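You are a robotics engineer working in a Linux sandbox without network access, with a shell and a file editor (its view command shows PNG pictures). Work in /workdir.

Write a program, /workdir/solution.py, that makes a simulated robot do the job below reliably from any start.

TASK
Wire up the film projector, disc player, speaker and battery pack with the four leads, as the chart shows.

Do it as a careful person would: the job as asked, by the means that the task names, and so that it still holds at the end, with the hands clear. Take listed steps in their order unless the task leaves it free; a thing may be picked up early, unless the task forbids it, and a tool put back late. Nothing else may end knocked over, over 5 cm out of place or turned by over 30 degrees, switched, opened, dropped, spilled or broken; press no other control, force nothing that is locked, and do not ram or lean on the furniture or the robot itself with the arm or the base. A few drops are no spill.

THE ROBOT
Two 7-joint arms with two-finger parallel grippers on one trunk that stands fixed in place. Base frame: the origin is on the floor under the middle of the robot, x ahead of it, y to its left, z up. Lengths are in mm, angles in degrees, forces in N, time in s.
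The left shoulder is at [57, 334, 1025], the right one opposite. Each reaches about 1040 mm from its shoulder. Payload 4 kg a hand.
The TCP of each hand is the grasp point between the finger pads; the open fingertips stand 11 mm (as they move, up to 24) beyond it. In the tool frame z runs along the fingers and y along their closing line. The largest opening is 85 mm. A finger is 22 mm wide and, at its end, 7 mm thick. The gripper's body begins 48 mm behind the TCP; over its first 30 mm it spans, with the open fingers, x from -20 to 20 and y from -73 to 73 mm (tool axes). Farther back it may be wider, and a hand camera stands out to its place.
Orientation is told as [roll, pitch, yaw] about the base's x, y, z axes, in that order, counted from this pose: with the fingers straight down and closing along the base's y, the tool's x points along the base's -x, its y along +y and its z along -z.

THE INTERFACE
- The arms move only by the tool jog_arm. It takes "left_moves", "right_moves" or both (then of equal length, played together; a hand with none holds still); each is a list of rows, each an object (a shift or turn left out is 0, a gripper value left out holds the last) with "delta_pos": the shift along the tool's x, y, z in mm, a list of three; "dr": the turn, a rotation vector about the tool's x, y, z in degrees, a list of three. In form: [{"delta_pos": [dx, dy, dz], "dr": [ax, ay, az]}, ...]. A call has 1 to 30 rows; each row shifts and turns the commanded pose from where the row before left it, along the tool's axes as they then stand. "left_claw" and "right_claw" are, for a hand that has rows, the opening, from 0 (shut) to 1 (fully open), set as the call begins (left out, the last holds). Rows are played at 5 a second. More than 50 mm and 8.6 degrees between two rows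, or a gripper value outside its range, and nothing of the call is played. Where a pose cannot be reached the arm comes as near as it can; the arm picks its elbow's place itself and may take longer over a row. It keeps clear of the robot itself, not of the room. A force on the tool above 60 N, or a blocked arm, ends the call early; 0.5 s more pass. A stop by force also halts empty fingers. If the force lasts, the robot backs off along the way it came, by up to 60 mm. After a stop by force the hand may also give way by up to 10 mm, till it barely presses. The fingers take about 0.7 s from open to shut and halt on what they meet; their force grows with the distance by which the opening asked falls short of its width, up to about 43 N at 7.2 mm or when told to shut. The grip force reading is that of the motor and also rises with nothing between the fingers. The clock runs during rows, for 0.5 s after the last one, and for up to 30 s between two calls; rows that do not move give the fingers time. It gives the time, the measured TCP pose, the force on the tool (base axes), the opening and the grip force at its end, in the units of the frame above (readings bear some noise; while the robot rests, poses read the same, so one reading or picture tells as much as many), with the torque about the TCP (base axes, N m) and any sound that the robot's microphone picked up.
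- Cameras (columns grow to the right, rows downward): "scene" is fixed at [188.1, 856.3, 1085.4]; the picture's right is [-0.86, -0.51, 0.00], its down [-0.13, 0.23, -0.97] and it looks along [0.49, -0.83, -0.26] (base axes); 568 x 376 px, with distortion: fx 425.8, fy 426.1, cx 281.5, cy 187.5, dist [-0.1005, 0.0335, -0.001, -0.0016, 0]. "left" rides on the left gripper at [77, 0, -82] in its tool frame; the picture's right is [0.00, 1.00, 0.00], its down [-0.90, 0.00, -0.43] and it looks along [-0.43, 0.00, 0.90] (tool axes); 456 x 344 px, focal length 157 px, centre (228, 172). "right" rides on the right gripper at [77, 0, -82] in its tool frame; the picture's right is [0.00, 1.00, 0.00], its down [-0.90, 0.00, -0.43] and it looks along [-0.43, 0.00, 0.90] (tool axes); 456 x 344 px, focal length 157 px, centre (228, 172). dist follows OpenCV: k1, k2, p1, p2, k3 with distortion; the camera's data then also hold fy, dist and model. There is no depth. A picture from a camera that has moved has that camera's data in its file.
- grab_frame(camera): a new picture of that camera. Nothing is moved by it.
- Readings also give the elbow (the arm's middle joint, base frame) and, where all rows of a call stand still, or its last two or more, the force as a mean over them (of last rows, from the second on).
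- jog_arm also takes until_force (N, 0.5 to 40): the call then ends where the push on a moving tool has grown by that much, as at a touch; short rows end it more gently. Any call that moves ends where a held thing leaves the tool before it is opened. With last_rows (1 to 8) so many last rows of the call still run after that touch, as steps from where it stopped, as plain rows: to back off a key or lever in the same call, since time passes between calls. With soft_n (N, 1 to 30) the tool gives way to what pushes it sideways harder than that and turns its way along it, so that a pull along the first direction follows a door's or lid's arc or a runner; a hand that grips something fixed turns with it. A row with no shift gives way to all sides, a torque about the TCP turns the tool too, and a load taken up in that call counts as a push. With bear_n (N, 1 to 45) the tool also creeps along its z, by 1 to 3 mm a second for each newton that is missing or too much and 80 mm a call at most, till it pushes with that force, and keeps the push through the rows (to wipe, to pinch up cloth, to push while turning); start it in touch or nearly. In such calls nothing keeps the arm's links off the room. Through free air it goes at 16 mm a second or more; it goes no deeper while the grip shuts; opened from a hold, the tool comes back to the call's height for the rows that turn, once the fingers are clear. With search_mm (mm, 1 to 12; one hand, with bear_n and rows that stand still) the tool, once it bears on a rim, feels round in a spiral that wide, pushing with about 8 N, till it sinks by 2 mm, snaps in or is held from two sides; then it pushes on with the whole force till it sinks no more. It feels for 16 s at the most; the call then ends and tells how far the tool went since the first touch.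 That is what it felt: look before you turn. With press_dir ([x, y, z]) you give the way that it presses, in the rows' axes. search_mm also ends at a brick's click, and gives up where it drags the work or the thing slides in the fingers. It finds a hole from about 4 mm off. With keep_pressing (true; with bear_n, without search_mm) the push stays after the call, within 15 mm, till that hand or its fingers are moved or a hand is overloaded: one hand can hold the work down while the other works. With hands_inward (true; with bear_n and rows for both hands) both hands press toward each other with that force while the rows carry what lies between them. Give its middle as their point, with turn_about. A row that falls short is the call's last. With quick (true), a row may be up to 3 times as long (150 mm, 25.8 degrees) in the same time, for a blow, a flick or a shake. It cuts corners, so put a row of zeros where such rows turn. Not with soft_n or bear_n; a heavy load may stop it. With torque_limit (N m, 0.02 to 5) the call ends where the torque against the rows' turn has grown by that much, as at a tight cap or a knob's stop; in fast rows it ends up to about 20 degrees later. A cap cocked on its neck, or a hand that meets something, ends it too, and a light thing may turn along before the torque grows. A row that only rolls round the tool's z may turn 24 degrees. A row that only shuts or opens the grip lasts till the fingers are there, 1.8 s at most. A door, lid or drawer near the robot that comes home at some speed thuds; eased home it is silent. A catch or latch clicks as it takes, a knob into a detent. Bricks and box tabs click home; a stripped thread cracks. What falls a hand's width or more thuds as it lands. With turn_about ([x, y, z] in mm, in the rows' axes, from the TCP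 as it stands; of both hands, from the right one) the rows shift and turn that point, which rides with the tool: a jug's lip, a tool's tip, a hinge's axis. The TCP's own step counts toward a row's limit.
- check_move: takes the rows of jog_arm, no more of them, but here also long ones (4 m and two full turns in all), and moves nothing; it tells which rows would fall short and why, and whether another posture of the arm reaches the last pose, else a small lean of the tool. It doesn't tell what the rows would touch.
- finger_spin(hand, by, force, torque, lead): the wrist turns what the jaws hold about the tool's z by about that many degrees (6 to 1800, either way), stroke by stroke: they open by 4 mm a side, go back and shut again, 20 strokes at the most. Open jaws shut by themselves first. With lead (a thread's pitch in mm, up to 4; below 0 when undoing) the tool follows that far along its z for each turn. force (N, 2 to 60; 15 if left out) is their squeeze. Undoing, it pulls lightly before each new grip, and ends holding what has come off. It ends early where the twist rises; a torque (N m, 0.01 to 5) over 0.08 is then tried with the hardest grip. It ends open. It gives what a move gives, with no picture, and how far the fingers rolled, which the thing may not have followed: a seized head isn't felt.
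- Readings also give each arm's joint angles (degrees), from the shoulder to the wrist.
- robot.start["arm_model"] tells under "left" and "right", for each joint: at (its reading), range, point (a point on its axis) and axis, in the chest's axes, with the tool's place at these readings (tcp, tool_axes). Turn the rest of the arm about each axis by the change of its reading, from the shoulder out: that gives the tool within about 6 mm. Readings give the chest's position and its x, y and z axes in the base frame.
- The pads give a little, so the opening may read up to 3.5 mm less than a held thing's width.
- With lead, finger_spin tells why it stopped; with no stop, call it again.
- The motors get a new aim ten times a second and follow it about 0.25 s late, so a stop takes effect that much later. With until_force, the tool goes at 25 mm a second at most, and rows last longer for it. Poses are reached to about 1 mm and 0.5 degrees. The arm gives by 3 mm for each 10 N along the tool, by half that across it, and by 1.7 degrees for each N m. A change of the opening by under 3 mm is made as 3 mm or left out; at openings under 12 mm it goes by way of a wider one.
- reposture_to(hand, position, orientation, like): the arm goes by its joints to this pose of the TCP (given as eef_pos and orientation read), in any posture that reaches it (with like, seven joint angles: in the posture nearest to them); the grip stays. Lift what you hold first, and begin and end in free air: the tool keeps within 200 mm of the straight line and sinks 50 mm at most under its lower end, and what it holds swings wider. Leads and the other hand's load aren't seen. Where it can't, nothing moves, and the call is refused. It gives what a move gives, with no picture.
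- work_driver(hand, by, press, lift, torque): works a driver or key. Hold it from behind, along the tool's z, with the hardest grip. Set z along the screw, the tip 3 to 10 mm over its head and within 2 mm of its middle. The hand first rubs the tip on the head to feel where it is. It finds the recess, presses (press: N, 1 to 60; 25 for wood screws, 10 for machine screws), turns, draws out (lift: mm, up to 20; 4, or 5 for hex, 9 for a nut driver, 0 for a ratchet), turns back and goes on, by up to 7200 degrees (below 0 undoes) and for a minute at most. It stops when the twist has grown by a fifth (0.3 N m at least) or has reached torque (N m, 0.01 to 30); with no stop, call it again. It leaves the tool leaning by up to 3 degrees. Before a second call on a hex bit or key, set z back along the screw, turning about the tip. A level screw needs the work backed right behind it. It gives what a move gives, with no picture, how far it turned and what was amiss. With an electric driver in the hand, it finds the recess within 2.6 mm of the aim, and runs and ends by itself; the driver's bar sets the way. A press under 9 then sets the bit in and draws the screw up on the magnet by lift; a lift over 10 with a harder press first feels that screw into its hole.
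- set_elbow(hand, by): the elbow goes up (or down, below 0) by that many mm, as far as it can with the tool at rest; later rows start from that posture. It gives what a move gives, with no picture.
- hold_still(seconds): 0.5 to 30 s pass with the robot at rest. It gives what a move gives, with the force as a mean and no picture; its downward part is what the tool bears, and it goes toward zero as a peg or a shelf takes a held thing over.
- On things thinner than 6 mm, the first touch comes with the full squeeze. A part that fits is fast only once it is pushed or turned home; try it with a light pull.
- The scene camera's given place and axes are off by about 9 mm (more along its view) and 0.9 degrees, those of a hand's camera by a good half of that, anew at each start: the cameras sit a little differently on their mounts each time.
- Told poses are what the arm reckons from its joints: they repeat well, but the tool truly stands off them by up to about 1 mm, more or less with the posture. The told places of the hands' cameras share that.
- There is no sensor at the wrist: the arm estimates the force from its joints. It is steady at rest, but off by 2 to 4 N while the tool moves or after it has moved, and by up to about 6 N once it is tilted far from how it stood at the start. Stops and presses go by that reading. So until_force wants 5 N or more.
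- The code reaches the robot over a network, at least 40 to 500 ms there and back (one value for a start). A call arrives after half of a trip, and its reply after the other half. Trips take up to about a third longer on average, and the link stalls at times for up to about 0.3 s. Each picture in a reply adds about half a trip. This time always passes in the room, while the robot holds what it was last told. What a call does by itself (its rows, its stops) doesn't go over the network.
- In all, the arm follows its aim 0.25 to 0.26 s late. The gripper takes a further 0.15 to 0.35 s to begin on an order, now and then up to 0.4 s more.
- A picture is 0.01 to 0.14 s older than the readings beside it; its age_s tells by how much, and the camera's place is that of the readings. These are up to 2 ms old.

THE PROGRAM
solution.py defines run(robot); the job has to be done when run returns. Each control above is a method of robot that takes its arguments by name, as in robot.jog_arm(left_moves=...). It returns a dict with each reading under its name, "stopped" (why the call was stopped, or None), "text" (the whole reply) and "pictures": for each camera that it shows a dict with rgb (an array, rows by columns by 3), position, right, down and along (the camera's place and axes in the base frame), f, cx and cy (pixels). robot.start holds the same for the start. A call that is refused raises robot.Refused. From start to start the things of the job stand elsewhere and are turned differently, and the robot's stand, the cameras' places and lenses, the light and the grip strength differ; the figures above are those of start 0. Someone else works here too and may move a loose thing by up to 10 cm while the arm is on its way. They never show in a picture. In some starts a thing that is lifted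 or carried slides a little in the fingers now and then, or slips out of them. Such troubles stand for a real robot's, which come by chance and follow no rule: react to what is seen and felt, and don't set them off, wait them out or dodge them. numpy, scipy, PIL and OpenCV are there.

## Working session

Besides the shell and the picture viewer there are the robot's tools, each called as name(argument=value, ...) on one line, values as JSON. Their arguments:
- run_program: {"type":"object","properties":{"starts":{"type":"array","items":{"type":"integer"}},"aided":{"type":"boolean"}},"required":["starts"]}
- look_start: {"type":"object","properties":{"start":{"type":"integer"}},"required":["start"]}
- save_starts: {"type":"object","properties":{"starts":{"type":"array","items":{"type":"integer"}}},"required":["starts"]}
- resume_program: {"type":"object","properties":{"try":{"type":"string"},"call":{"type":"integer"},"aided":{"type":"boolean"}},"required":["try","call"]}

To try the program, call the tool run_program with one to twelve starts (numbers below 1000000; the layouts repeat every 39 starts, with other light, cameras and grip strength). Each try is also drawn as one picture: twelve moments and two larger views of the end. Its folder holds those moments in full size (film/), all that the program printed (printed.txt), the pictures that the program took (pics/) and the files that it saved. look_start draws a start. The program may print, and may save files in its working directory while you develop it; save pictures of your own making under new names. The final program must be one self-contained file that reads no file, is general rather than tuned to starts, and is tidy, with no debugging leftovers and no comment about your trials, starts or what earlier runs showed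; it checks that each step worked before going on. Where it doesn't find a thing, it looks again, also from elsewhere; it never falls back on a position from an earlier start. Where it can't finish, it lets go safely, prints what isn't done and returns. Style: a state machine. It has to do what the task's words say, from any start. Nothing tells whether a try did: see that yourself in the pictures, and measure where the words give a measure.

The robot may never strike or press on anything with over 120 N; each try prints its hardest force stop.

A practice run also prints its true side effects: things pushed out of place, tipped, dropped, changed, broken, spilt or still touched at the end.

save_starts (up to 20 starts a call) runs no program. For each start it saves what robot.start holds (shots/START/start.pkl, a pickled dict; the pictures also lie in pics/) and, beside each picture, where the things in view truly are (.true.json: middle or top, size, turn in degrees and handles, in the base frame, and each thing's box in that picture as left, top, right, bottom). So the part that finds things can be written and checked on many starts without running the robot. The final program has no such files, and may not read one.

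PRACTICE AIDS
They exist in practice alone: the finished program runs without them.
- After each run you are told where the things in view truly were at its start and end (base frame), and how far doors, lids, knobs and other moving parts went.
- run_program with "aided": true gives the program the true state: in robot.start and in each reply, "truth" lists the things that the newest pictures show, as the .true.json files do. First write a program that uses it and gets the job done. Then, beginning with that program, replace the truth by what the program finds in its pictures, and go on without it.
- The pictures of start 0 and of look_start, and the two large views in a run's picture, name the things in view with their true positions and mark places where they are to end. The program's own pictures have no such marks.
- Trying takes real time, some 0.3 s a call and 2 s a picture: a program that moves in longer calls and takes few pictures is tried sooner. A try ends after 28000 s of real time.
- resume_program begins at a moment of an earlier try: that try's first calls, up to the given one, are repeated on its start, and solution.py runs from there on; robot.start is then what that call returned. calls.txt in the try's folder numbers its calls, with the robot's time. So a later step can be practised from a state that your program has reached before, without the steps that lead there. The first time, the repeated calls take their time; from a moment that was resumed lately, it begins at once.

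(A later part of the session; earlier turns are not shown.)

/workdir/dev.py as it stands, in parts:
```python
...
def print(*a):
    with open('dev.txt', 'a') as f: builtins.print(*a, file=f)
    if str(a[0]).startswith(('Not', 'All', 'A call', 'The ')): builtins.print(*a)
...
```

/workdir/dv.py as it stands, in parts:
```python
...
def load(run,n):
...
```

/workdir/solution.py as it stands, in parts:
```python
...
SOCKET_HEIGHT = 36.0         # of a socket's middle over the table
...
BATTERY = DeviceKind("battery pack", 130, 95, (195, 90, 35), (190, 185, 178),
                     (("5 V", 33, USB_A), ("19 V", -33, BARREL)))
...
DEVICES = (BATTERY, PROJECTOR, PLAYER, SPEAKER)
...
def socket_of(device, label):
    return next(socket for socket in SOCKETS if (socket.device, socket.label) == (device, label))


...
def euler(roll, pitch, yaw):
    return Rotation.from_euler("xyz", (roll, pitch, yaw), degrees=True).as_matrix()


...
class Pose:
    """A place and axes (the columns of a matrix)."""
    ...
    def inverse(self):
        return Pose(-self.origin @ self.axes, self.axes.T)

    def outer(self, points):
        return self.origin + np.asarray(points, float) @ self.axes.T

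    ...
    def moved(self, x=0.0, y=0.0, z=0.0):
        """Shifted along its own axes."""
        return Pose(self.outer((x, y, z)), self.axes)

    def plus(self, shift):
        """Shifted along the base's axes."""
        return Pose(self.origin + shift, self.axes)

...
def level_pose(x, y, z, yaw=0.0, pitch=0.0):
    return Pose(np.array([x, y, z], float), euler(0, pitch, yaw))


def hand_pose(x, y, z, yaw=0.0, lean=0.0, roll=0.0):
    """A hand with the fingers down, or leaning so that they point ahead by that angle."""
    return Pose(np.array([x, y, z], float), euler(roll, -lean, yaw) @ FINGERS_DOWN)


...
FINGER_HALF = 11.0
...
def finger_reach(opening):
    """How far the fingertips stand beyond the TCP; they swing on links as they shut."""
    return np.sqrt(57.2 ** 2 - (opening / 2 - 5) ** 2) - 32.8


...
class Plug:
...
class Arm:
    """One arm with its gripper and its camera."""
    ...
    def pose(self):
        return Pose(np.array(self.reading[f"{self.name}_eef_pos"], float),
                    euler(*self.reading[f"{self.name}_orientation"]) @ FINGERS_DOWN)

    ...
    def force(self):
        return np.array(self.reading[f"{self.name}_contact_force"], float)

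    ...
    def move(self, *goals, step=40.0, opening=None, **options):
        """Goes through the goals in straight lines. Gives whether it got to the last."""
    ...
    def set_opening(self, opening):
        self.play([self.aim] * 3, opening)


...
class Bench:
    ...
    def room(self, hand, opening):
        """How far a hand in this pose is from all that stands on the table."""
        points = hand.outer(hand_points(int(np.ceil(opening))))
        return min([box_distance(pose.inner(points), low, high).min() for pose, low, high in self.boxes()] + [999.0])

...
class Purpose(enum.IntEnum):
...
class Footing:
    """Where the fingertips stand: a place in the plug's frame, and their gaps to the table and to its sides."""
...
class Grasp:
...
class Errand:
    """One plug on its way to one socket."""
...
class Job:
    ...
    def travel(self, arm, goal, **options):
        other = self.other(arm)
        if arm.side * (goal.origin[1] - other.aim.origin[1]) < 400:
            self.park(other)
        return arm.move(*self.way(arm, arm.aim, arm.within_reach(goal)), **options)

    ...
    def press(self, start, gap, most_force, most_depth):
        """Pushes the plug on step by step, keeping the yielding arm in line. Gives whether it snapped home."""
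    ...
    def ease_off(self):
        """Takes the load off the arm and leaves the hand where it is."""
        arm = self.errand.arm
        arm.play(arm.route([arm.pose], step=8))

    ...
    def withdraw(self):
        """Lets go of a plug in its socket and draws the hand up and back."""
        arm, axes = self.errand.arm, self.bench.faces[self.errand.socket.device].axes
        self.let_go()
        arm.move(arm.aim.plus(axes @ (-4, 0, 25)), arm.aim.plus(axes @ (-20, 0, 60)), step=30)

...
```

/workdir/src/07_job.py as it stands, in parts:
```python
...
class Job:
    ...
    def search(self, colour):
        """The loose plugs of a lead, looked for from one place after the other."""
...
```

View /workdir/tmp/m.png

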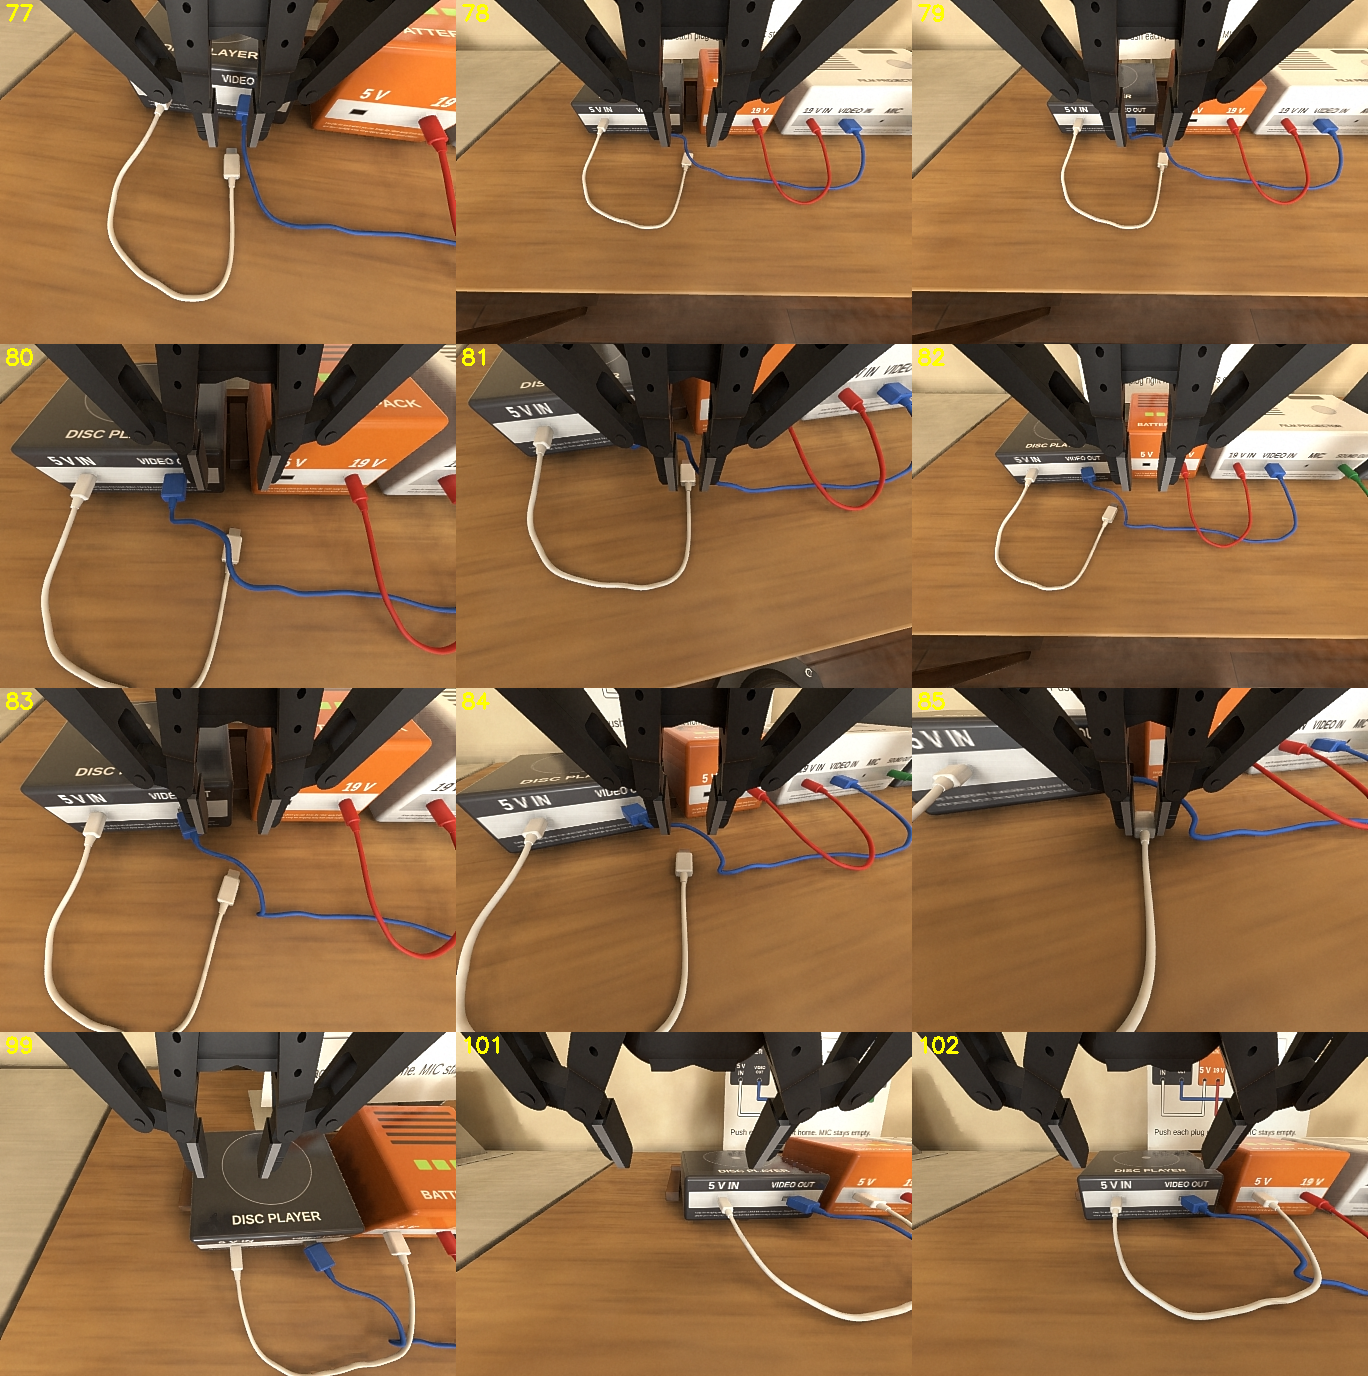

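```bash
cd /workdir && python3 - <<'E'
import glob,re,collections
for run in ('013','015'):
  for f in sorted(glob.glob(f'runs/{run}_start*/dev.txt')):
    out=collections.defaultdict(list); arm='?'
    for l in open(f):
        if '#plan' in l: arm=l.split()[1][0]
        if '#press' in l:
            w=l.split(); m=re.search(r'maxF (\d+)',l); out[w[1]].append(arm+m[1]+('' if w[2]=='SNAP' else 'X'))
    print(f.split('/')[1].ljust(12),' | '.join(k[-1 if k[0]=='U' else 0]+' '+' '.join(v[:5]) for k,v in sorted(out.items())))
E
grep -B7 -A3 '#press barrel FAIL' runs/015_start8/dev.txt | cut -c1-420 | head -24;  grep  '#press barrel' runs/015_start10/dev.txt | cut -c1-420; grep  '#press barrel SNAP' runs/015_start8/dev.txt | cut -c1-420
```

```text
013_start1   H r11 l15 | C l13 | b l17 r10 | j r17 r13
013_start12  H l20 l15 | A l12 | C l10 | b r21 r13 | j r19 r15 l33X
013_start16  H l22 r15 l50X | A l11 l44X | C l10 | b r15 r12 l44X | j r13 r11 l28X
013_start18  H l27X l16 r15 | A l12 | C l10 | b r16 r14 | j r37X r16 r13 r37X
013_start19  H l12 r21 | A l9 | C l19 | b l33X r22 l23 l33X | j r16 r24 l20X
013_start23  H r12 l13 | A l17X l20X l18 l49X | C l27X l17X l15X l20X l14 | b r12 l19 l47X | j r8 r16 l46X
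013_start28  H l17 l31X l17X l16X l21X | A l15X l21X l19X l16X l17X | C l24X l15X l22X l23X l18X | b l20 r12 | j r18 r19 l40X l43X
013_start32  H l18 r15 | A l11 | C l9 | b r14 r21 | j r18 r16 l51X
013_start35  H r15X r16 l11 | A l11 | C l16 | b r21 r10 | j r20 r15 l32X
013_start38  H l20 r20 | A l17 | C l16 | b r14 r23 | j r24 r14 l29X
013_start4   H r14 l15 | A l12X l20X l18X l13X l15X | b l23 r16 | j r24 r10 l33X
013_start7   H r20X r18X r19X r19X l15 | A l21 r46X | C l13 | b r18X r17X r20 r15 r37X | j r26 r12 r47X
015_start10  H r23 l22 l32 | A l12 | C l15 | b l31X l26X r25 l23 | j r23 r25
015_start11  H l15 r11 | A l10 | C l14 | b l22 r9 | j r20 r21
015_start13  H l15 r22 | A l13 | C l11 | b l26 r22 | j r10 r14
015_start14  H l14 r14 | A l13 | C l23 | b l19 r18 | j r17 r20
015_start15  H l14 l13 | A l13 | C l9 | b l18 r19 | j r11 r11
015_start17  H l11 l15 | A l11 | C l9 | b l11 r16 | j r10 r22
015_start2   H r21 l23 | A l15 | C l16 | b l13 r15 | j r13 r20
015_start3   H l11 r15 | A l12 | C l19 | b r11 r9 | j r21 r18
015_start5   H l26 r15 | A l12 | C l14 | b l21 r10 | j r20 r15
015_start6   H l15 r16 | A l10 | C l15 | b r9 r16 | j r16 r15
015_start8   H r23 l16 | A l12 | C l14 | b l25X l27X r16 | j r18 r27
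015_start9   H l16 r19 | A l15 | C l20 | b r14 r20 | j r16 r9
  #search red [('barrel', array([ 596.4, -104.7]), 10, 0.89), ('barrel', array([ 611.8, -193.2]), 10, 0.91)]
  #plan left PLUG_IN [-14.5   0. ] 0.8 6 6 [ 588.6 -106.4  767.     9.8   20. ]
  #hold w 11.9 None true-est [ 1.8 -0.3  0.5] dyaw -1 dpitch -0
  #grip -> SIGHT v35 t=104 left
  #hold w 11.9 [-0.5 -0.2] true-est [ 1.1  0.2 -0. ] dyaw -1 dpitch 0
  #sees True [679.3 130.2   0.1] [680. 130.  -0.] true-est [ 1.6 -0.1 -0.2] dyaw 0 dpitch -1
  #sees True [679.5 130.6   0.4] [680. 130.  -0.] true-est [ 2.   0.6 -1.8] dyaw 0 dpitch -2
  #press barrel FAIL   maxF 25 lat [1.9 6.9] off [0.6 2.4] 0.0:0 0.9:2 3.1:6 4.2:8 4.5:12 4.8:17 5.9:18 6.4:22 8.6:22 11.0:24 11.2:25 11.2:25 11.5:25 11.6:25 12.0:25 12.1:25 12.5:2 12.5:2
19 V of the battery pack: the plug stopped after 12.5 mm
  #MOVE SHORT left [651.6  97.  800.2   0.7  18.7  -0.1] [658.9  97.3 800.4   0.7  19.6  -0.1] [9.5 1.  0. ] 
  #MOVE SHORT left [638.9  97.2 860.4   0.7  19.6  -0.1] [633.5  97.1 857.5   0.7  18.6  -0.1] [ 1.5  0.1 -1.3] 
  #push -> RESEAT v38 t=138 left
  #seated 19 V of the battery pack v39 (array([-3.6, -0.5,  0. ]), 0.92, 'true-est [ 0.8  0.  -0.5] dyaw -0 dpitch -4')
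  #press barrel FAIL   maxF 27 lat [2.9 3.7] off [0.8 2.2] -2.5:3 -2.3:8 -2.2:12 -2.0:16 -1.9:20 -1.3:24 0.5:26 3.7:26 5.9:27 6.0:-2
  #reseat -> RELEASE v39 t=159 left
19 V of the battery pack: plugged in
  #search red [('barrel', array([ 581.6, -110.9]), -66, 0.82)]
  #press barrel FAIL   maxF 31 lat [ 2.4 12.7] off [0.8 1.8] -0.7:3 -0.2:4 0.2:9 2.1:11 2.5:12 3.1:16 5.0:18 5.4:22 6.1:24 9.8:23 12.6:24 14.3:25 14.5:27 14.5:28 14.4:28 14.3:30 14.4:31 14.3:31 14.3:3 14.3:3
  #press barrel FAIL   maxF 26 lat [4.5 4.6] off [0.2 2.1] 0.0:3 1.2:6 1.1:12 2.9:13 3.5:16 4.3:20 4.6:21 6.8:25 7.8:25 8.2:25 8.4:25 8.5:26 8.7:25 8.7:25 8.7:2 8.7:3
  #press barrel SNAP snap  maxF 25 lat [3.9 1.5] off [0.4 1.8] -0.4:2 1.0:7 1.0:12 2.5:13 3.3:16 4.1:19 4.7:23 5.7:25 9.9:22 10.0:2
  #press barrel SNAP snap  maxF 23 lat [5.1 3.8] off [0.6 2.6] 0.4:-1 2.0:3 2.6:9 4.3:8 4.9:12 5.8:15 6.4:18 7.5:23 12.5:17 12.4:-0
  #press barrel SNAP snap  maxF 16 lat [2.8 1.9] off [0.3 0.3] -0.0:5 2.0:8 2.5:10 3.6:13 5.2:16 8.4:16 8.5:5
```

```bash
cd /workdir && head -c 600 runs/015_start8/calls.txt; echo; awk '$0 ~ /t *=? *1[12][0-9]/' runs/015_start8/calls.txt | head -5 | cut -c1-200; grep -n -i "force\b.*pass\|stopped" runs/015_start10/calls.txt | cut -c1-250 | head; grep -h '#press.*maxF [45]' runs/013_start*/dev.txt | cut -c1-250 | head -6
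```

```text
1 1.8 s jog_arm
2 1.9 s grab_frame
3 4.8 s jog_arm
4 6.7 s jog_arm
5 6.9 s grab_frame
6 8.8 s jog_arm
7 8.9 s grab_frame
8 11.4 s jog_arm
9 11.6 s grab_frame
10 13.6 s jog_arm
11 13.8 s grab_frame
12 16.6 s jog_arm
13 16.8 s grab_frame
14 18.6 s jog_arm
15 18.8 s grab_frame
16 22.2 s jog_arm
17 23.7 s jog_arm
18 23.9 s grab_frame
19 26.5 s jog_arm
20 26.7 s grab_frame
21 28.6 s jog_arm
22 28.8 s grab_frame
23 30.8 s jog_arm
24 31.0 s grab_frame
25 33.3 s jog_arm
26 33.5 s grab_frame
27 35.7 s jog_arm
28 36.9 s jog_arm
29 37.0 s grab_frame
30 38.7 s jog_arm
31 38.9 s grab_frame
32 40.6 s jog_ar
  #press barrel FAIL   maxF 44 lat [ 4.6 19.3] off [0.9 0.5] -2.5:5 -2.4:11 -1.6:15 -1.3:19 -0.3:22 -0.0:25 3.0:26 5.4:25 5.7:44
  #press HDMI FAIL   maxF 50 lat [5.2 7.1] off [0.1 1. ] -2.5:6 -2.5:11 -2.3:19 -2.2:23 -2.2:27 -2.1:31 -2.1:37 2.3:31 2.4:36 3.4:40 3.5:45 3.5:50
  #press USB-A FAIL  stopped in row 2 (left hand): the arm was blocked (hand on s maxF 44 lat [12.6  5.3] off [2.5 1.4] -2.5:3 -2.3:9 -2.3:12 -2.2:17 -2.1:22 1.9:21 3.9:23 15.7:6 15.8:13 20.2:11 20.2:16 26.3:13 26.7:18 26.7:23 26.7:27 26.9:32 28.2:34
  #press jack FAIL   maxF 46 lat [1.9 6. ] off [1.2 0.4] -2.5:4 -1.6:10 -1.6:15 -0.8:17 -0.7:23 0.4:27 4.6:23 8.0:24 10.8:24 13.0:25 13.0:31 13.1:36 13.1:43 13.1:46
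  #press USB-A FAIL   maxF 49 lat [1.7 5.3] off [1.5 0.9] -2.5:6 -2.3:10 -2.2:14 -2.0:20 -1.9:23 -1.1:26 0.7:27 1.7:31 5.9:27 6.1:32 7.3:38 7.3:44 7.3:49
  #press barrel FAIL   maxF 47 lat [2.8 3.7] off [1.5 1.1] -2.5:6 -2.5:12 -2.4:17 -2.3:20 -1.4:22 0.7:23 3.2:25 4.2:28 4.2:34 4.3:37 4.2:43 4.2:47
```

```bash
cd /workdir && awk '$2>112 && $2<162' runs/015_start8/calls.txt | tr '\n' ';' | sed 's/ s jog_arm/j/g; s/ s grab_frame/G/g'; cat exp8.py | head -30
```

```text
89 112.2j;90 113.1j;91 114.2j;92 115.3j;93 116.3j;94 117.4j;95 118.5j;96 119.6j;97 120.7j;98 121.8j;99 122.8j;100 123.9j;101 125.0j;102 126.0j;103 127.1j;104 128.2j;105 129.2j;106 130.4j;107 132.0j;108 132.8j;109 133.9j;110 134.8j;111 137.1j;112 138.4j;113 140.1j;114 140.3G;115 143.2j;116 145.9j;117 147.6j;118 148.7j;119 149.8j;120 150.9j;121 152.0j;122 153.0j;123 154.1j;124 155.2j;125 156.3j;126 157.3j;127 158.6j;128 160.3j;129 161.7j;def run(robot):
    b = Bot(robot)
    b.go('left', [420, 480, 1000], rpy([0, 0, 0]), quiet=True); b.go('right', [420, -480, 1000], rpy([0, 0, 0]), quiet=True)
    first = True
    for h, sg in (('left', 1), ('right', -1)):
        for x, y in ((500, 550), (680, 550), (500, 250), (680, 250), (500, 0), (680, 0), (500, -250), (680, -250)):
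            ok = []
            for yaw in (-120, -105, -90, -75, -60, -45, 0, 90, 180, 240, 270):
                p0, R0_ = b.cmd[h]; rows = []
                for s in (1/3, 2/3, 1):
                    p = b.cmd[h][0] + s * (np.array([x, sg * y, 770]) - b.cmd[h][0]); R = rpy([0, -20 * s, sg * yaw * s])
                    rows += b.rows(p0, R0_, p, R, 2000, 179); p0, R0_ = p, R
                r = robot.check_move(**{h + '_moves': rows})
                good = 'short' not in r['text']
                if (yaw in (-120, 0)) and first:
                    print({k: v for k, v in r.items() if k != 'truth'})
                ok.append(r['text'][:14].replace(' ', '_'))
            first = False
            print(h, x, sg * y, ok)
        break
```

```bash
cd /workdir && cat src/0*.py > solution.py && cat >> solution.py <<'E'

def run(robot):
    np.set_printoptions(precision=1, suppress=True, linewidth=200)
    arm = Arm(robot, 'left')
    ahead = arm.pose.axes.T @ np.array([3.0, 0, 0])
    def show(r):
        t = [(t['centre'], t['tilt']) for t in r.get('truth', []) if t['name'] == 'red plug' and t['centre'][2] > 760]
        print(r['left_eef_pos'], r['left_orientation'], 'F', r['left_contact_force'], 'T', r['left_torque'], r['left_grip_width'], r['left_gripper_force'], r['stopped'], r.get('heard', ''), t)
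    show(robot.start)
    for k in range(9):
        r = robot.jog_arm(left_moves=[{'delta_pos': ahead.tolist()}, {}])
        r2 = robot.grab_frame(camera='left'); r['truth'] = r2['truth']
        show(r)
    print(r['text'][:1500])
E
```

```text
(no output)
```

resume_program(try="015_start8", call=98, aided=true)

```text
start 8: the program ran to its end; ended at 134 s after 18 calls; force stops 0; side effects: fp battery is still touched; fp red lead a is still touched; picture: runs/016_start8/film.png
truly, at the start (base frame, mm): white lead middle [475.0, 318.0, 742.0]; white plug middle [532.0, 419.0, 744.0], turned -67.0 degrees; white plug middle [588.0, 290.0, 745.0], turned -67.0 degrees; blue lead middle [458.0, 53.0, 742.0]; blue plug middle [505.0, 217.0, 746.0], turned -68.0 degrees; blue plug middle [606.0, -33.0, 746.0], turned -68.0 degrees; red lead middle [520.0, -164.0, 742.0]; red plug middle [598.0, -105.0, 746.0], turned -80.0 degrees; red plug middle [613.0, -194.0, 746.0], turned -80.0 degrees; green lead middle [510.0, -275.0, 742.0]; green plug middle [607.0, -238.0, 745.0], turned -98.0 degrees; green plug middle [592.0, -337.0, 745.0], turned -98.0 degrees; battery pack middle [760.0, 130.0, 788.0], turned -90.0 degrees; speaker middle [760.0, -315.0, 825.0], turned -90.0 degrees
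truly, at the end (base frame, mm): white lead middle [475.0, 318.0, 742.0]; white plug middle [532.0, 419.0, 744.0], turned -67.0 degrees; white plug middle [588.0, 290.0, 745.0], turned -67.0 degrees; blue lead middle [458.0, 53.0, 742.0]; blue plug middle [505.0, 217.0, 746.0], turned -68.0 degrees; blue plug middle [606.0, -33.0, 746.0], turned -68.0 degrees; red lead middle [562.0, 24.0, 747.0]; red plug middle [662.0, 97.0, 771.0], turned -90.0 degrees; red plug middle [581.0, -111.0, 747.0], turned -155.0 degrees; green lead middle [510.0, -275.0, 742.0]; green plug middle [607.0, -238.0, 745.0], turned -98.0 degrees; green plug middle [592.0, -337.0, 745.0], turned -98.0 degrees; battery pack middle [761.0, 130.0, 788.0], turned -90.0 degrees; film projector middle [771.0, -95.0, 788.0], turned -90.0 degrees; disc player middle [760.0, 320.0, 774.0], turned -90.0 degrees; wiring chart middle [1019.0, 10.0, 908.0], turned -90.0 degrees
[653.4, 96.8, 796.5] [-0.1, -19.2, 0.2] F [-21.9, 1.3, 0.7] T [-0.27, 0.66, -0.29] 11.9 39.5 None  [([663.0, 97.0, 774.0], 96)]
[655.4, 97.0, 797.2] [0.0, -19.1, 0.2] F [-23.0, -0.3, 2.1] T [0.04, 0.7, -0.19] 11.6 39.9 None  [([663.0, 97.0, 774.0], 96)]
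[658.5, 96.7, 798.1] [0.0, -19.1, 0.2] F [-24.3, 1.1, 3.7] T [-0.06, 0.67, -0.17] 11.6 40.1 None  [([663.0, 97.0, 774.0], 96)]
[659.2, 96.8, 798.4] [-0.1, -18.6, 0.2] F [-24.4, 0.8, 6.0] T [-0.04, 0.83, -0.1] 11.6 39.9 None  [([663.0, 97.0, 774.0], 97)]
[659.7, 96.7, 798.3] [-0.1, -18.2, 0.2] F [-25.3, 0.1, 5.6] T [0.02, 0.73, -0.04] 11.6 40.0 None  [([663.0, 97.0, 774.0], 97)]
[660.4, 96.7, 798.0] [-0.1, -17.8, 0.2] F [-25.2, 1.3, 7.8] T [-0.12, 0.87, -0.08] 11.6 39.3 None  [([663.0, 97.0, 773.0], 98)]
[661.0, 96.7, 798.1] [-0.1, -17.3, 0.2] F [-24.9, 0.7, 5.6] T [-0.01, 0.79, -0.02] 11.6 39.6 None  [([663.0, 97.0, 773.0], 98)]
[661.6, 96.8, 797.9] [-0.1, -16.9, 0.3] F [-26.5, 0.8, 7.4] T [-0.06, 0.78, -0.02] 11.6 40.2 None  [([663.0, 97.0, 773.0], 98)]
[663.2, 96.8, 797.3] [-0.2, -17.0, 0.3] F [-30.4, 2.1, 16.4] T [-0.29, 0.91, -0.29] 11.6 39.2 None  [([663.0, 97.0, 773.0], 98)]
[663.2, 97.0, 796.2] [-0.1, -16.3, 0.3] F [-26.1, 1.6, 5.1] T [-0.21, 0.51, -0.03] 11.6 39.6 None  [([662.0, 97.0, 771.0], 103)]
t: 133.6
left_eef_pos: [663.2, 97.0, 796.2]
left_orientation: [-0.1, -16.3, 0.3]
left_contact_force: [-26.1, 1.6, 5.1]
left_torque: [-0.21, 0.51, -0.03]
left_grip_width: 11.6
left_gripper_force: 39.6
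left_joint angles: [42.5, 54.0, 34.8, 79.9, 146.5, -40.3, -0.5]
left_elbow: [316.9, 102.9, 1268.9]
right_eef_pos: [419.0, -560.9, 990.8]
right_orientation: [0.0, -0.2, -0.2]
right_contact_force: [-2.7, 1.6, -1.2]
right_torque: [-0.27, -0.24, -0.02]
right_grip_width: 84.7
right_gripper_force: 0.1
right_joint angles: [-76.3, 58.4, -101.0, 92.4, 57.7, 97.9, 158.3]
right_elbow: [131.1, -678.1, 1249.8]
left joints allow a turn about the tool's z of: [190.0, -190.0]
chest position: [-0.9, -0.2, 1024.8]
chest axes: [[1.0, 0.0, 0.0008], [0.0, 1.0, 0.0], [-0.0008, 0.0, 1.0]]
```

```bash
cd /workdir && python3 - <<'E' > tmp/state.txt
import pickle
d=pickle.load(open('runs/015_start8/v039.pkl','rb'))
print('FACES =',{k:[float(x) for x in v] for k,v in d['faces'].items()}); print('MOUNT =',d['mount'].tolist()); print('TAB =',float(d['table']))
E
cat > exp9.py <<'E'

def run(robot):
    np.set_printoptions(precision=1, suppress=True, linewidth=200)
    job = Job(robot); arm = job.left; arm.mount = np.array(MOUNT); arm.table = TAB
    job.bench.faces = {d: level_pose(*FACES[d.name]) for d in DEVICES}
    socket = socket_of(BATTERY, "19 V"); kind = socket.kind
    def share():
        t = arm.pose.axes[:, 2]; f = arm.pose.outer((0, 0, -arm.hand_length)) - arm.reading['left_elbow']
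        n = np.cross(f, t); return abs(n[1]) / np.linalg.norm(n)
    def show(tag=''):
        r = arm.reading; r2 = robot.grab_frame(camera='left')
        t = [(t['centre'], t['tilt']) for t in r2.get('truth', []) if t['name'] == 'red plug' and t['centre'][2] > 760]
        print(tag, r['left_eef_pos'], r['left_orientation'], 'F', r['left_contact_force'], r['left_grip_width'], r['left_elbow'], '%.2f' % share(), r['stopped'], r.get('heard', ''), t)
    seat = job.bench.seat(socket, arm); plug = Plug(kind, seat.moved(-3.5)); lean = 27
    footing = Footing(Purpose.PLUG_IN, level_pose(-kind.length - 3 - 11 * np.cos(np.radians(lean)), 0, 0), 7.0, SOCKET_HEIGHT - 3 - 22 * np.sin(np.radians(lean)), 10, 10)
    hand = footing.hand(plug, arm.table, 0, lean)
    job.travel(arm, hand.plus((-10, 0, 50)), opening=footing.opening); show('above')
    for by in (-70, -70, 400):
        arm.reading = robot.set_elbow(hand='left', by=by); show('elbow %d' % by); print(arm.reading['text'][:0])
        if share() < 0.6: break
    arm.move(hand, step=10); show('down')
    arm.set_opening(0); show('shut')
    job.errand = Errand(plug, socket, arm, Grasp(footing, 0, lean), held=arm.pose.inverse() @ plug.pose, pushes=1)
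    play = arm.play
    def p(*a, **k):
        r = play(*a, **k); show(); return r
    arm.play = p
    print(job.press(arm.pose, -3.0, most_force=44, most_depth=16))
    job.withdraw()
E
cat src/0*.py tmp/state.txt exp9.py > solution.py
```

```text
(no output)
```

resume_program(try="015_start8", call=113, aided=true)

```text
start 8: the program ran to its end; ended at 175 s after 40 calls; force stops 0; side effects: none; picture: runs/017_start8/film.png
truly, at the start (base frame, mm): white lead middle [475.0, 318.0, 742.0]; white plug middle [532.0, 419.0, 744.0], turned -67.0 degrees; white plug middle [588.0, 290.0, 745.0], turned -67.0 degrees; blue lead middle [458.0, 53.0, 742.0]; blue plug middle [505.0, 217.0, 746.0], turned -68.0 degrees; blue plug middle [606.0, -33.0, 746.0], turned -68.0 degrees; red lead middle [520.0, -164.0, 742.0]; red plug middle [598.0, -105.0, 746.0], turned -80.0 degrees; red plug middle [613.0, -194.0, 746.0], turned -80.0 degrees; green lead middle [510.0, -275.0, 742.0]; green plug middle [607.0, -238.0, 745.0], turned -98.0 degrees; green plug middle [592.0, -337.0, 745.0], turned -98.0 degrees; battery pack middle [760.0, 130.0, 788.0], turned -90.0 degrees; speaker middle [760.0, -315.0, 825.0], turned -90.0 degrees
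truly, at the end (base frame, mm): white lead middle [475.0, 318.0, 742.0]; white plug middle [532.0, 419.0, 744.0], turned -67.0 degrees; white plug middle [588.0, 290.0, 745.0], turned -67.0 degrees; blue lead middle [458.0, 53.0, 742.0]; blue plug middle [505.0, 217.0, 746.0], turned -68.0 degrees; blue plug middle [606.0, -33.0, 746.0], turned -68.0 degrees; red lead middle [562.0, 25.0, 751.0]; red plug middle [663.0, 97.0, 775.0], turned -90.0 degrees; red plug middle [581.0, -110.0, 747.0], turned -155.0 degrees; green lead middle [510.0, -275.0, 742.0]; green plug middle [607.0, -238.0, 745.0], turned -98.0 degrees; green plug middle [592.0, -337.0, 745.0], turned -98.0 degrees; battery pack middle [761.0, 130.0, 788.0], turned -90.0 degrees; film projector middle [771.0, -95.0, 788.0], turned -90.0 degrees; disc player middle [760.0, 320.0, 774.0], turned -90.0 degrees; wiring chart middle [1019.0, 10.0, 908.0], turned -90.0 degrees
, -1.4] 26.7 [202.0, -11.0, 1228.1] 0.87 None  [([663.0, 97.0, 775.0], 94)]

elbow -70 [615.5, 97.4, 838.2] [0.2, -27.1, -0.1] F [2.6, 0.6, -0.1] 26.7 [198.0, -46.8, 1151.9] 0.85 None  [([663.0, 97.0, 775.0], 94)]

elbow 400 [616.0, 97.4, 838.8] [0.1, -27.1, -0.1] F [0.9, 0.7, -1.4] 26.7 [255.0, 126.1, 1337.3] 0.96 None  [([663.0, 97.0, 775.0], 94)]

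down [626.2, 97.7, 788.8] [0.1, -27.1, 0.0] F [2.7, 0.8, -0.6] 26.7 [282.1, 107.2, 1304.1] 0.99 None  [([663.0, 97.0, 775.0], 94)]
shut [626.0, 97.6, 788.6] [0.1, -27.0, 0.5] F [1.0, -0.3, -0.8] 7.2 [280.8, 104.9, 1302.9] 0.99 None  [([663.0, 97.0, 775.0], 94)]
 [626.0, 97.6, 788.7] [0.1, -26.9, 0.5] F [-3.0, 0.2, 0.6] 7.2 [280.9, 103.9, 1303.0] 0.99 None  [([663.0, 97.0, 775.0], 93)]
 [626.2, 97.3, 788.3] [0.2, -26.6, 0.4] F [-9.0, -0.1, 2.7] 7.2 [282.2, 103.8, 1302.0] 0.99 None  [([663.0, 97.0, 774.0], 94)]
 [626.2, 97.0, 788.1] [0.3, -26.7, 0.3] F [-12.4, 0.2, 1.9] 7.2 [281.9, 103.0, 1301.1] 0.99 None  [([663.0, 97.0, 774.0], 95)]
 [626.4, 96.9, 788.1] [0.4, -26.2, 0.2] F [-17.4, 0.8, 1.7] 7.2 [281.9, 103.0, 1301.1] 0.99 None  [([663.0, 97.0, 774.0], 95)]
 [626.4, 96.8, 786.8] [0.3, -26.2, 0.0] F [-22.7, -0.1, -0.2] 7.2 [283.0, 104.1, 1301.0] 0.99 None  [([663.0, 97.0, 774.0], 97)]
 [626.5, 96.8, 786.7] [0.1, -26.2, 0.2] F [-24.1, -0.8, -2.1] 7.2 [284.0, 105.1, 1301.1] 0.99 None  [([663.0, 97.0, 774.0], 97)]
 [626.6, 96.9, 786.8] [0.0, -25.8, 0.2] F [-25.2, -1.7, -1.1] 7.2 [285.0, 105.9, 1300.9] 0.99 None  [([663.0, 97.0, 774.0], 97)]
 [626.6, 96.9, 786.7] [0.1, -25.9, 0.2] F [-24.2, -1.3, -1.4] 7.2 [284.0, 105.1, 1301.1] 0.99 None  [([663.0, 97.0, 773.0], 97)]
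 [626.7, 97.0, 786.9] [0.2, -25.5, 0.2] F [-24.8, -2.0, -0.9] 7.2 [284.9, 104.9, 1300.0] 0.99 None  [([663.0, 97.0, 773.0], 97)]
 [626.8, 97.3, 786.7] [0.0, -25.6, 0.5] F [-23.7, -2.7, 0.3] 7.2 [284.9, 104.9, 1300.0] 0.99 None  [([663.0, 97.0, 773.0], 97)]
 [626.7, 97.3, 788.9] [-0.2, -25.7, 0.7] F [-1.9, 1.1, 1.3] 6.7 [283.2, 105.0, 1302.1] 0.99 stopped in row 2 (left hand): the arm was blocked; the commanded pose is now the measured one  [([663.0, 97.0, 774.0], 95)]
 [626.7, 97.2, 788.8] [-0.2, -25.7, 0.7] F [-2.3, 1.0, 1.8] 6.7 [283.2, 105.0, 1302.1] 0.99 None  [([663.0, 97.0, 774.0], 95)]
False
 [626.8, 97.2, 789.1] [-0.1, -25.5, 0.6] F [1.2, 0.8, -1.9] 18.8 [283.2, 105.0, 1302.1] 0.99 None  [([663.0, 97.0, 775.0], 94)]
 [607.6, 97.1, 846.3] [-0.1, -25.5, 0.6] F [0.7, 0.2, -1.8] 18.8 [239.9, 109.9, 1335.0] 0.99 None  [([663.0, 97.0, 775.0], 94)]
```

```bash
cd /workdir && cat > exp9.py <<'E'

def run(robot):
    np.set_printoptions(precision=1, suppress=True, linewidth=200)
    job = Job(robot); arm = job.left; arm.mount = np.array(MOUNT); arm.table = TAB
    job.bench.faces = {d: level_pose(*FACES[d.name]) for d in DEVICES}
    socket = socket_of(BATTERY, "19 V"); kind = socket.kind
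    def lever():
        t = arm.pose.axes[:, 2]; f = arm.pose.outer((0, 0, -arm.hand_length)) - arm.reading['left_elbow']; f /= np.linalg.norm(f)
        n = np.cross(f, t); n /= np.linalg.norm(n); u = arm.hand_length * np.cross(t, (1, 0, 0)); return np.array([abs(n @ u), abs(f @ u)])
    def show(tag=''):
        r = arm.reading; r2 = robot.grab_frame(camera='left')
        t = [(t['centre'], t['tilt']) for t in r2.get('truth', []) if t['name'] == 'red plug' and t['centre'][2] > 760]
        print(tag, r['left_eef_pos'], 'F', r['left_contact_force'], r['left_grip_width'], r['left_elbow'], lever(), (r['stopped'] or '')[-60:], r.get('heard', ''), t)
    seat = job.bench.seat(socket, arm); plug = Plug(kind, seat.moved(-3.5))
    def at(lean, roll):
        axes = seat.axes @ euler(roll, 0, 0) @ hand_pose(0, 0, 0, 0, lean).axes
        return Pose(plug.pose.outer((-kind.length - 1, 0, 0)), axes).moved(FINGER_HALF, 0, 3 - finger_reach(7))
    best = None
    for lean, roll in ((33, 0), (45, 0), (45, 25), (33, 25), (33, -25), (45, -25)):
        hand = at(lean, roll); room = job.bench.room(hand, 27)
        job.travel(arm, hand.moved(0, 0, -45), opening=27); show('%d %d room %.0f' % (lean, roll, room))
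        if best is None or lever().max() < best[0]: best = (lever().max(), hand)
    hand = best[1]; job.travel(arm, hand.moved(0, 0, -45))
    arm.move(hand, step=10); show('down')
    arm.set_opening(0); show('shut')
    job.errand = Errand(plug, socket, arm, Grasp(Footing(Purpose.PLUG_IN, plug.pose, 7, 0, 0, 0), 0, 0), held=arm.pose.inverse() @ plug.pose, pushes=1)
    play = arm.play
    def p(*a, **k):
        r = play(*a, **k); show(); return r
    arm.play = p
    print(job.press(arm.pose, -3.0, most_force=44, most_depth=16))
    job.withdraw()
E
cat src/0*.py tmp/state.txt exp9.py > solution.py
```

```text
(no output)
```

resume_program(try="015_start8", call=113, aided=true)

```text
start 8: the program ran to its end; ended at 180 s after 47 calls; force stops 0; side effects: none; picture: runs/018_start8/film.png
truly, at the start (base frame, mm): white lead middle [475.0, 318.0, 742.0]; white plug middle [532.0, 419.0, 744.0], turned -67.0 degrees; white plug middle [588.0, 290.0, 745.0], turned -67.0 degrees; blue lead middle [458.0, 53.0, 742.0]; blue plug middle [505.0, 217.0, 746.0], turned -68.0 degrees; blue plug middle [606.0, -33.0, 746.0], turned -68.0 degrees; red lead middle [520.0, -164.0, 742.0]; red plug middle [598.0, -105.0, 746.0], turned -80.0 degrees; red plug middle [613.0, -194.0, 746.0], turned -80.0 degrees; green lead middle [510.0, -275.0, 742.0]; green plug middle [607.0, -238.0, 745.0], turned -98.0 degrees; green plug middle [592.0, -337.0, 745.0], turned -98.0 degrees; battery pack middle [760.0, 130.0, 788.0], turned -90.0 degrees; speaker middle [760.0, -315.0, 825.0], turned -90.0 degrees
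truly, at the end (base frame, mm): white lead middle [475.0, 318.0, 742.0]; white plug middle [532.0, 419.0, 744.0], turned -67.0 degrees; white plug middle [588.0, 290.0, 745.0], turned -67.0 degrees; blue lead middle [458.0, 53.0, 742.0]; blue plug middle [505.0, 217.0, 746.0], turned -68.0 degrees; blue plug middle [606.0, -33.0, 746.0], turned -68.0 degrees; red lead middle [562.0, 24.0, 752.0]; red plug middle [663.0, 97.0, 775.0], turned -89.0 degrees; red plug middle [581.0, -111.0, 747.0], turned -155.0 degrees; green lead middle [510.0, -275.0, 742.0]; green plug middle [607.0, -238.0, 745.0], turned -98.0 degrees; green plug middle [592.0, -337.0, 745.0], turned -98.0 degrees; battery pack middle [761.0, 130.0, 788.0], turned -90.0 degrees; film projector middle [771.0, -95.0, 788.0], turned -90.0 degrees; disc player middle [760.0, 320.0, 774.0], turned -90.0 degrees; wiring chart middle [1019.0, 10.0, 908.0], turned -90.0 degrees
.7] F [3.0, 0.2, 0.1] 26.7 [83.9, -82.0, 1107.1] [214.7  15.1]   [([663.0, 97.0, 775.0], 94)]
33 25 room 30 [602.5, 76.7, 819.9] F [1.7, 0.5, -1.9] 26.7 [128.1, -76.1, 1114.9] [258.9  10. ]   [([663.0, 97.0, 775.0], 94)]
33 -25 room 30 [602.9, 118.8, 820.1] F [1.4, -1.1, -2.3] 26.7 [275.1, 74.0, 1279.8] [ 60.2 191.1]   [([663.0, 97.0, 775.0], 94)]
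45 -25 room 30 [593.7, 114.0, 810.2] F [1.5, -2.2, -2.2] 26.7 [242.9, -4.9, 1201.1] [ 25.2 189.1]   [([663.0, 97.0, 775.0], 94)]
down [625.3, 101.5, 781.1] F [0.5, -1.5, -2.3] 26.7 [261.1, -10.0, 1171.0] [ 31.6 183.6]   [([663.0, 97.0, 775.0], 94)]
shut [624.4, 100.6, 780.7] F [-1.7, -1.6, -1.2] 7.5 [261.1, -10.0, 1171.0] [ 32.3 184.4]   [([663.0, 97.0, 775.0], 93)]
 [624.4, 100.6, 780.7] F [-7.0, -1.0, 0.4] 7.5 [261.1, -10.0, 1171.0] [ 32.3 184.4]   [([663.0, 97.0, 775.0], 93)]
 [624.7, 100.1, 779.8] F [-13.7, -1.6, -0.9] 7.5 [262.0, -8.9, 1172.2] [ 32.4 184.6]   [([663.0, 97.0, 774.0], 95)]
 [624.8, 99.8, 779.4] F [-15.8, -1.5, -1.9] 7.5 [261.9, -8.1, 1172.9] [ 33.8 184.9]   [([663.0, 97.0, 774.0], 95)]
 [624.8, 99.8, 779.4] F [-23.4, -1.0, -2.1] 7.5 [262.9, -6.9, 1175.0] [ 33.5 185.2]   [([663.0, 96.0, 774.0], 96)]
 [624.8, 99.4, 778.9] F [-28.0, -0.3, -0.4] 7.5 [262.0, -9.1, 1172.1] [ 32.4 184.3]   [([663.0, 96.0, 774.0], 97)]
 [625.2, 99.4, 778.6] F [-32.5, -1.4, -1.7] 7.5 [263.1, -7.1, 1173.9] [ 33.8 185.2]   [([663.0, 96.0, 774.0], 97)]
 [625.4, 99.5, 778.1] F [-33.0, -1.4, -1.1] 7.5 [264.0, -7.0, 1173.1] [ 34.1 185.7]   [([663.0, 96.0, 773.0], 98)]
 [625.5, 99.6, 778.3] F [-34.0, -1.5, 0.7] 7.5 [265.9, -5.0, 1173.0] [ 36.3 187.5]   [([663.0, 96.0, 773.0], 98)]
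 [625.7, 99.4, 778.4] F [-35.7, -2.3, 1.3] 7.5 [263.8, -5.9, 1174.9] [ 37.2 186.2]   [([663.0, 96.0, 773.0], 98)]
 [625.8, 99.5, 778.5] F [-38.0, -1.3, 3.7] 7.5 [263.9, -8.1, 1172.1] [ 41.3 188. ]   [([663.0, 96.0, 773.0], 98)]
 [625.9, 99.5, 778.3] F [-38.2, -1.4, 3.2] 7.5 [262.9, -9.0, 1169.0] [ 41.4 187.2]   [([663.0, 96.0, 773.0], 98)]
 [625.7, 99.5, 779.9] F [-0.7, -0.6, 3.1] 7.5 [263.0, -8.0, 1171.9] [ 40.4 187.2]  arm was blocked; the commanded pose is now the measured one  [([664.0, 96.0, 774.0], 95)]
 [625.7, 99.5, 779.9] F [-1.8, -0.6, 3.6] 7.5 [263.0, -8.0, 1171.9] [ 40.4 187.2]   [([664.0, 96.0, 774.0], 95)]
False
 [625.7, 99.5, 779.8] F [3.0, -1.3, -1.5] 19.1 [263.0, -8.0, 1171.9] [ 40.8 187.4]   [([663.0, 97.0, 775.0], 93)]
 [606.6, 99.6, 837.7] F [1.1, -0.7, -1.3] 19.1 [230.1, 8.0, 1235.9] [ 44.  178.6]   [([663.0, 97.0, 775.0], 93)]
```

```bash
cd /workdir && python3 - <<'E'
s=open('exp9.py').read()
s=s.replace("((33, 0), (45, 0), (45, 25), (33, 25), (33, -25), (45, -25))","((40, -25),)")
i=s.index("    play = arm.play")
s=s[:i]+'''    start = arm.pose; arm.sounds = ''
    for k in range(12):
        lift = 2.0
        arm.play([arm.aim.plus((3, 0, 0.6))] * 2)
        for _ in range(2):
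            off = arm.pose.origin - start.origin - (0, 0, lift)
            if abs(off[1:]).max() > 0.5: arm.play([arm.aim.plus(-off * (0, 1, 1))] * 2)
        show()
        if 'snap' in arm.sounds or arm.force[0] < -36 or arm.reading['stopped']: break
    print(arm.sounds)
    job.ease_off(); job.withdraw()
'''
open('exp9.py','w').write(s)
E
cat src/0*.py tmp/state.txt exp9.py > solution.py
```

```text
(no output)
```

resume_program(try="015_start8", call=113, aided=true)

```text
start 8: the program ran to its end; ended at 161 s after 18 calls; force stops 0; side effects: none; picture: runs/019_start8/film.png
truly, at the start (base frame, mm): white lead middle [475.0, 318.0, 742.0]; white plug middle [532.0, 419.0, 744.0], turned -67.0 degrees; white plug middle [588.0, 290.0, 745.0], turned -67.0 degrees; blue lead middle [458.0, 53.0, 742.0]; blue plug middle [505.0, 217.0, 746.0], turned -68.0 degrees; blue plug middle [606.0, -33.0, 746.0], turned -68.0 degrees; red lead middle [520.0, -164.0, 742.0]; red plug middle [598.0, -105.0, 746.0], turned -80.0 degrees; red plug middle [613.0, -194.0, 746.0], turned -80.0 degrees; green lead middle [510.0, -275.0, 742.0]; green plug middle [607.0, -238.0, 745.0], turned -98.0 degrees; green plug middle [592.0, -337.0, 745.0], turned -98.0 degrees; battery pack middle [760.0, 130.0, 788.0], turned -90.0 degrees; speaker middle [760.0, -315.0, 825.0], turned -90.0 degrees
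truly, at the end (base frame, mm): white lead middle [475.0, 318.0, 742.0]; white plug middle [532.0, 419.0, 744.0], turned -67.0 degrees; white plug middle [588.0, 290.0, 745.0], turned -67.0 degrees; blue lead middle [458.0, 53.0, 742.0]; blue plug middle [505.0, 217.0, 746.0], turned -68.0 degrees; blue plug middle [606.0, -33.0, 746.0], turned -68.0 degrees; red lead middle [564.0, 26.0, 753.0]; red plug middle [667.0, 97.0, 776.0], turned -90.0 degrees; red plug middle [580.0, -110.0, 747.0], turned -156.0 degrees; green lead middle [510.0, -275.0, 742.0]; green plug middle [607.0, -238.0, 745.0], turned -98.0 degrees; green plug middle [592.0, -337.0, 745.0], turned -98.0 degrees; battery pack middle [761.0, 130.0, 788.0], turned -90.0 degrees; film projector middle [771.0, -95.0, 788.0], turned -90.0 degrees; disc player middle [760.0, 320.0, 774.0], turned -90.0 degrees; wiring chart middle [1019.0, 10.0, 908.0], turned -90.0 degrees
40 -25 room 30 [597.5, 115.7, 814.4] F [0.4, -0.6, -1.7] 26.7 [286.9, 112.9, 1305.2] [ 56.4 156.3]   [([663.0, 97.0, 775.0], 94)]
down [626.5, 101.5, 782.6] F [2.1, -1.7, -3.6] 26.7 [311.1, 97.9, 1271.0] [ 50.2 156.4]   [([663.0, 97.0, 775.0], 94)]
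shut [625.5, 101.1, 783.0] F [-1.5, -1.8, -1.5] 7.5 [310.1, 99.0, 1272.1] [ 49.6 156.1]   [([663.0, 97.0, 775.0], 93)]
 [625.3, 101.3, 784.6] F [-5.4, -1.3, -4.9] 7.5 [309.8, 101.9, 1275.1] [ 48.1 154.1]   [([663.0, 97.0, 775.0], 92)]
 [625.4, 101.4, 784.8] F [-8.7, -0.7, -4.0] 7.5 [310.1, 102.9, 1276.1] [ 48.2 153.6]   [([663.0, 97.0, 776.0], 91)]
 [628.8, 101.5, 785.0] F [-9.8, -1.7, -5.7] 7.5 [311.9, 105.1, 1276.0] [ 46.4 153.2]  snap [([666.0, 97.0, 776.0], 91)]
snap
```

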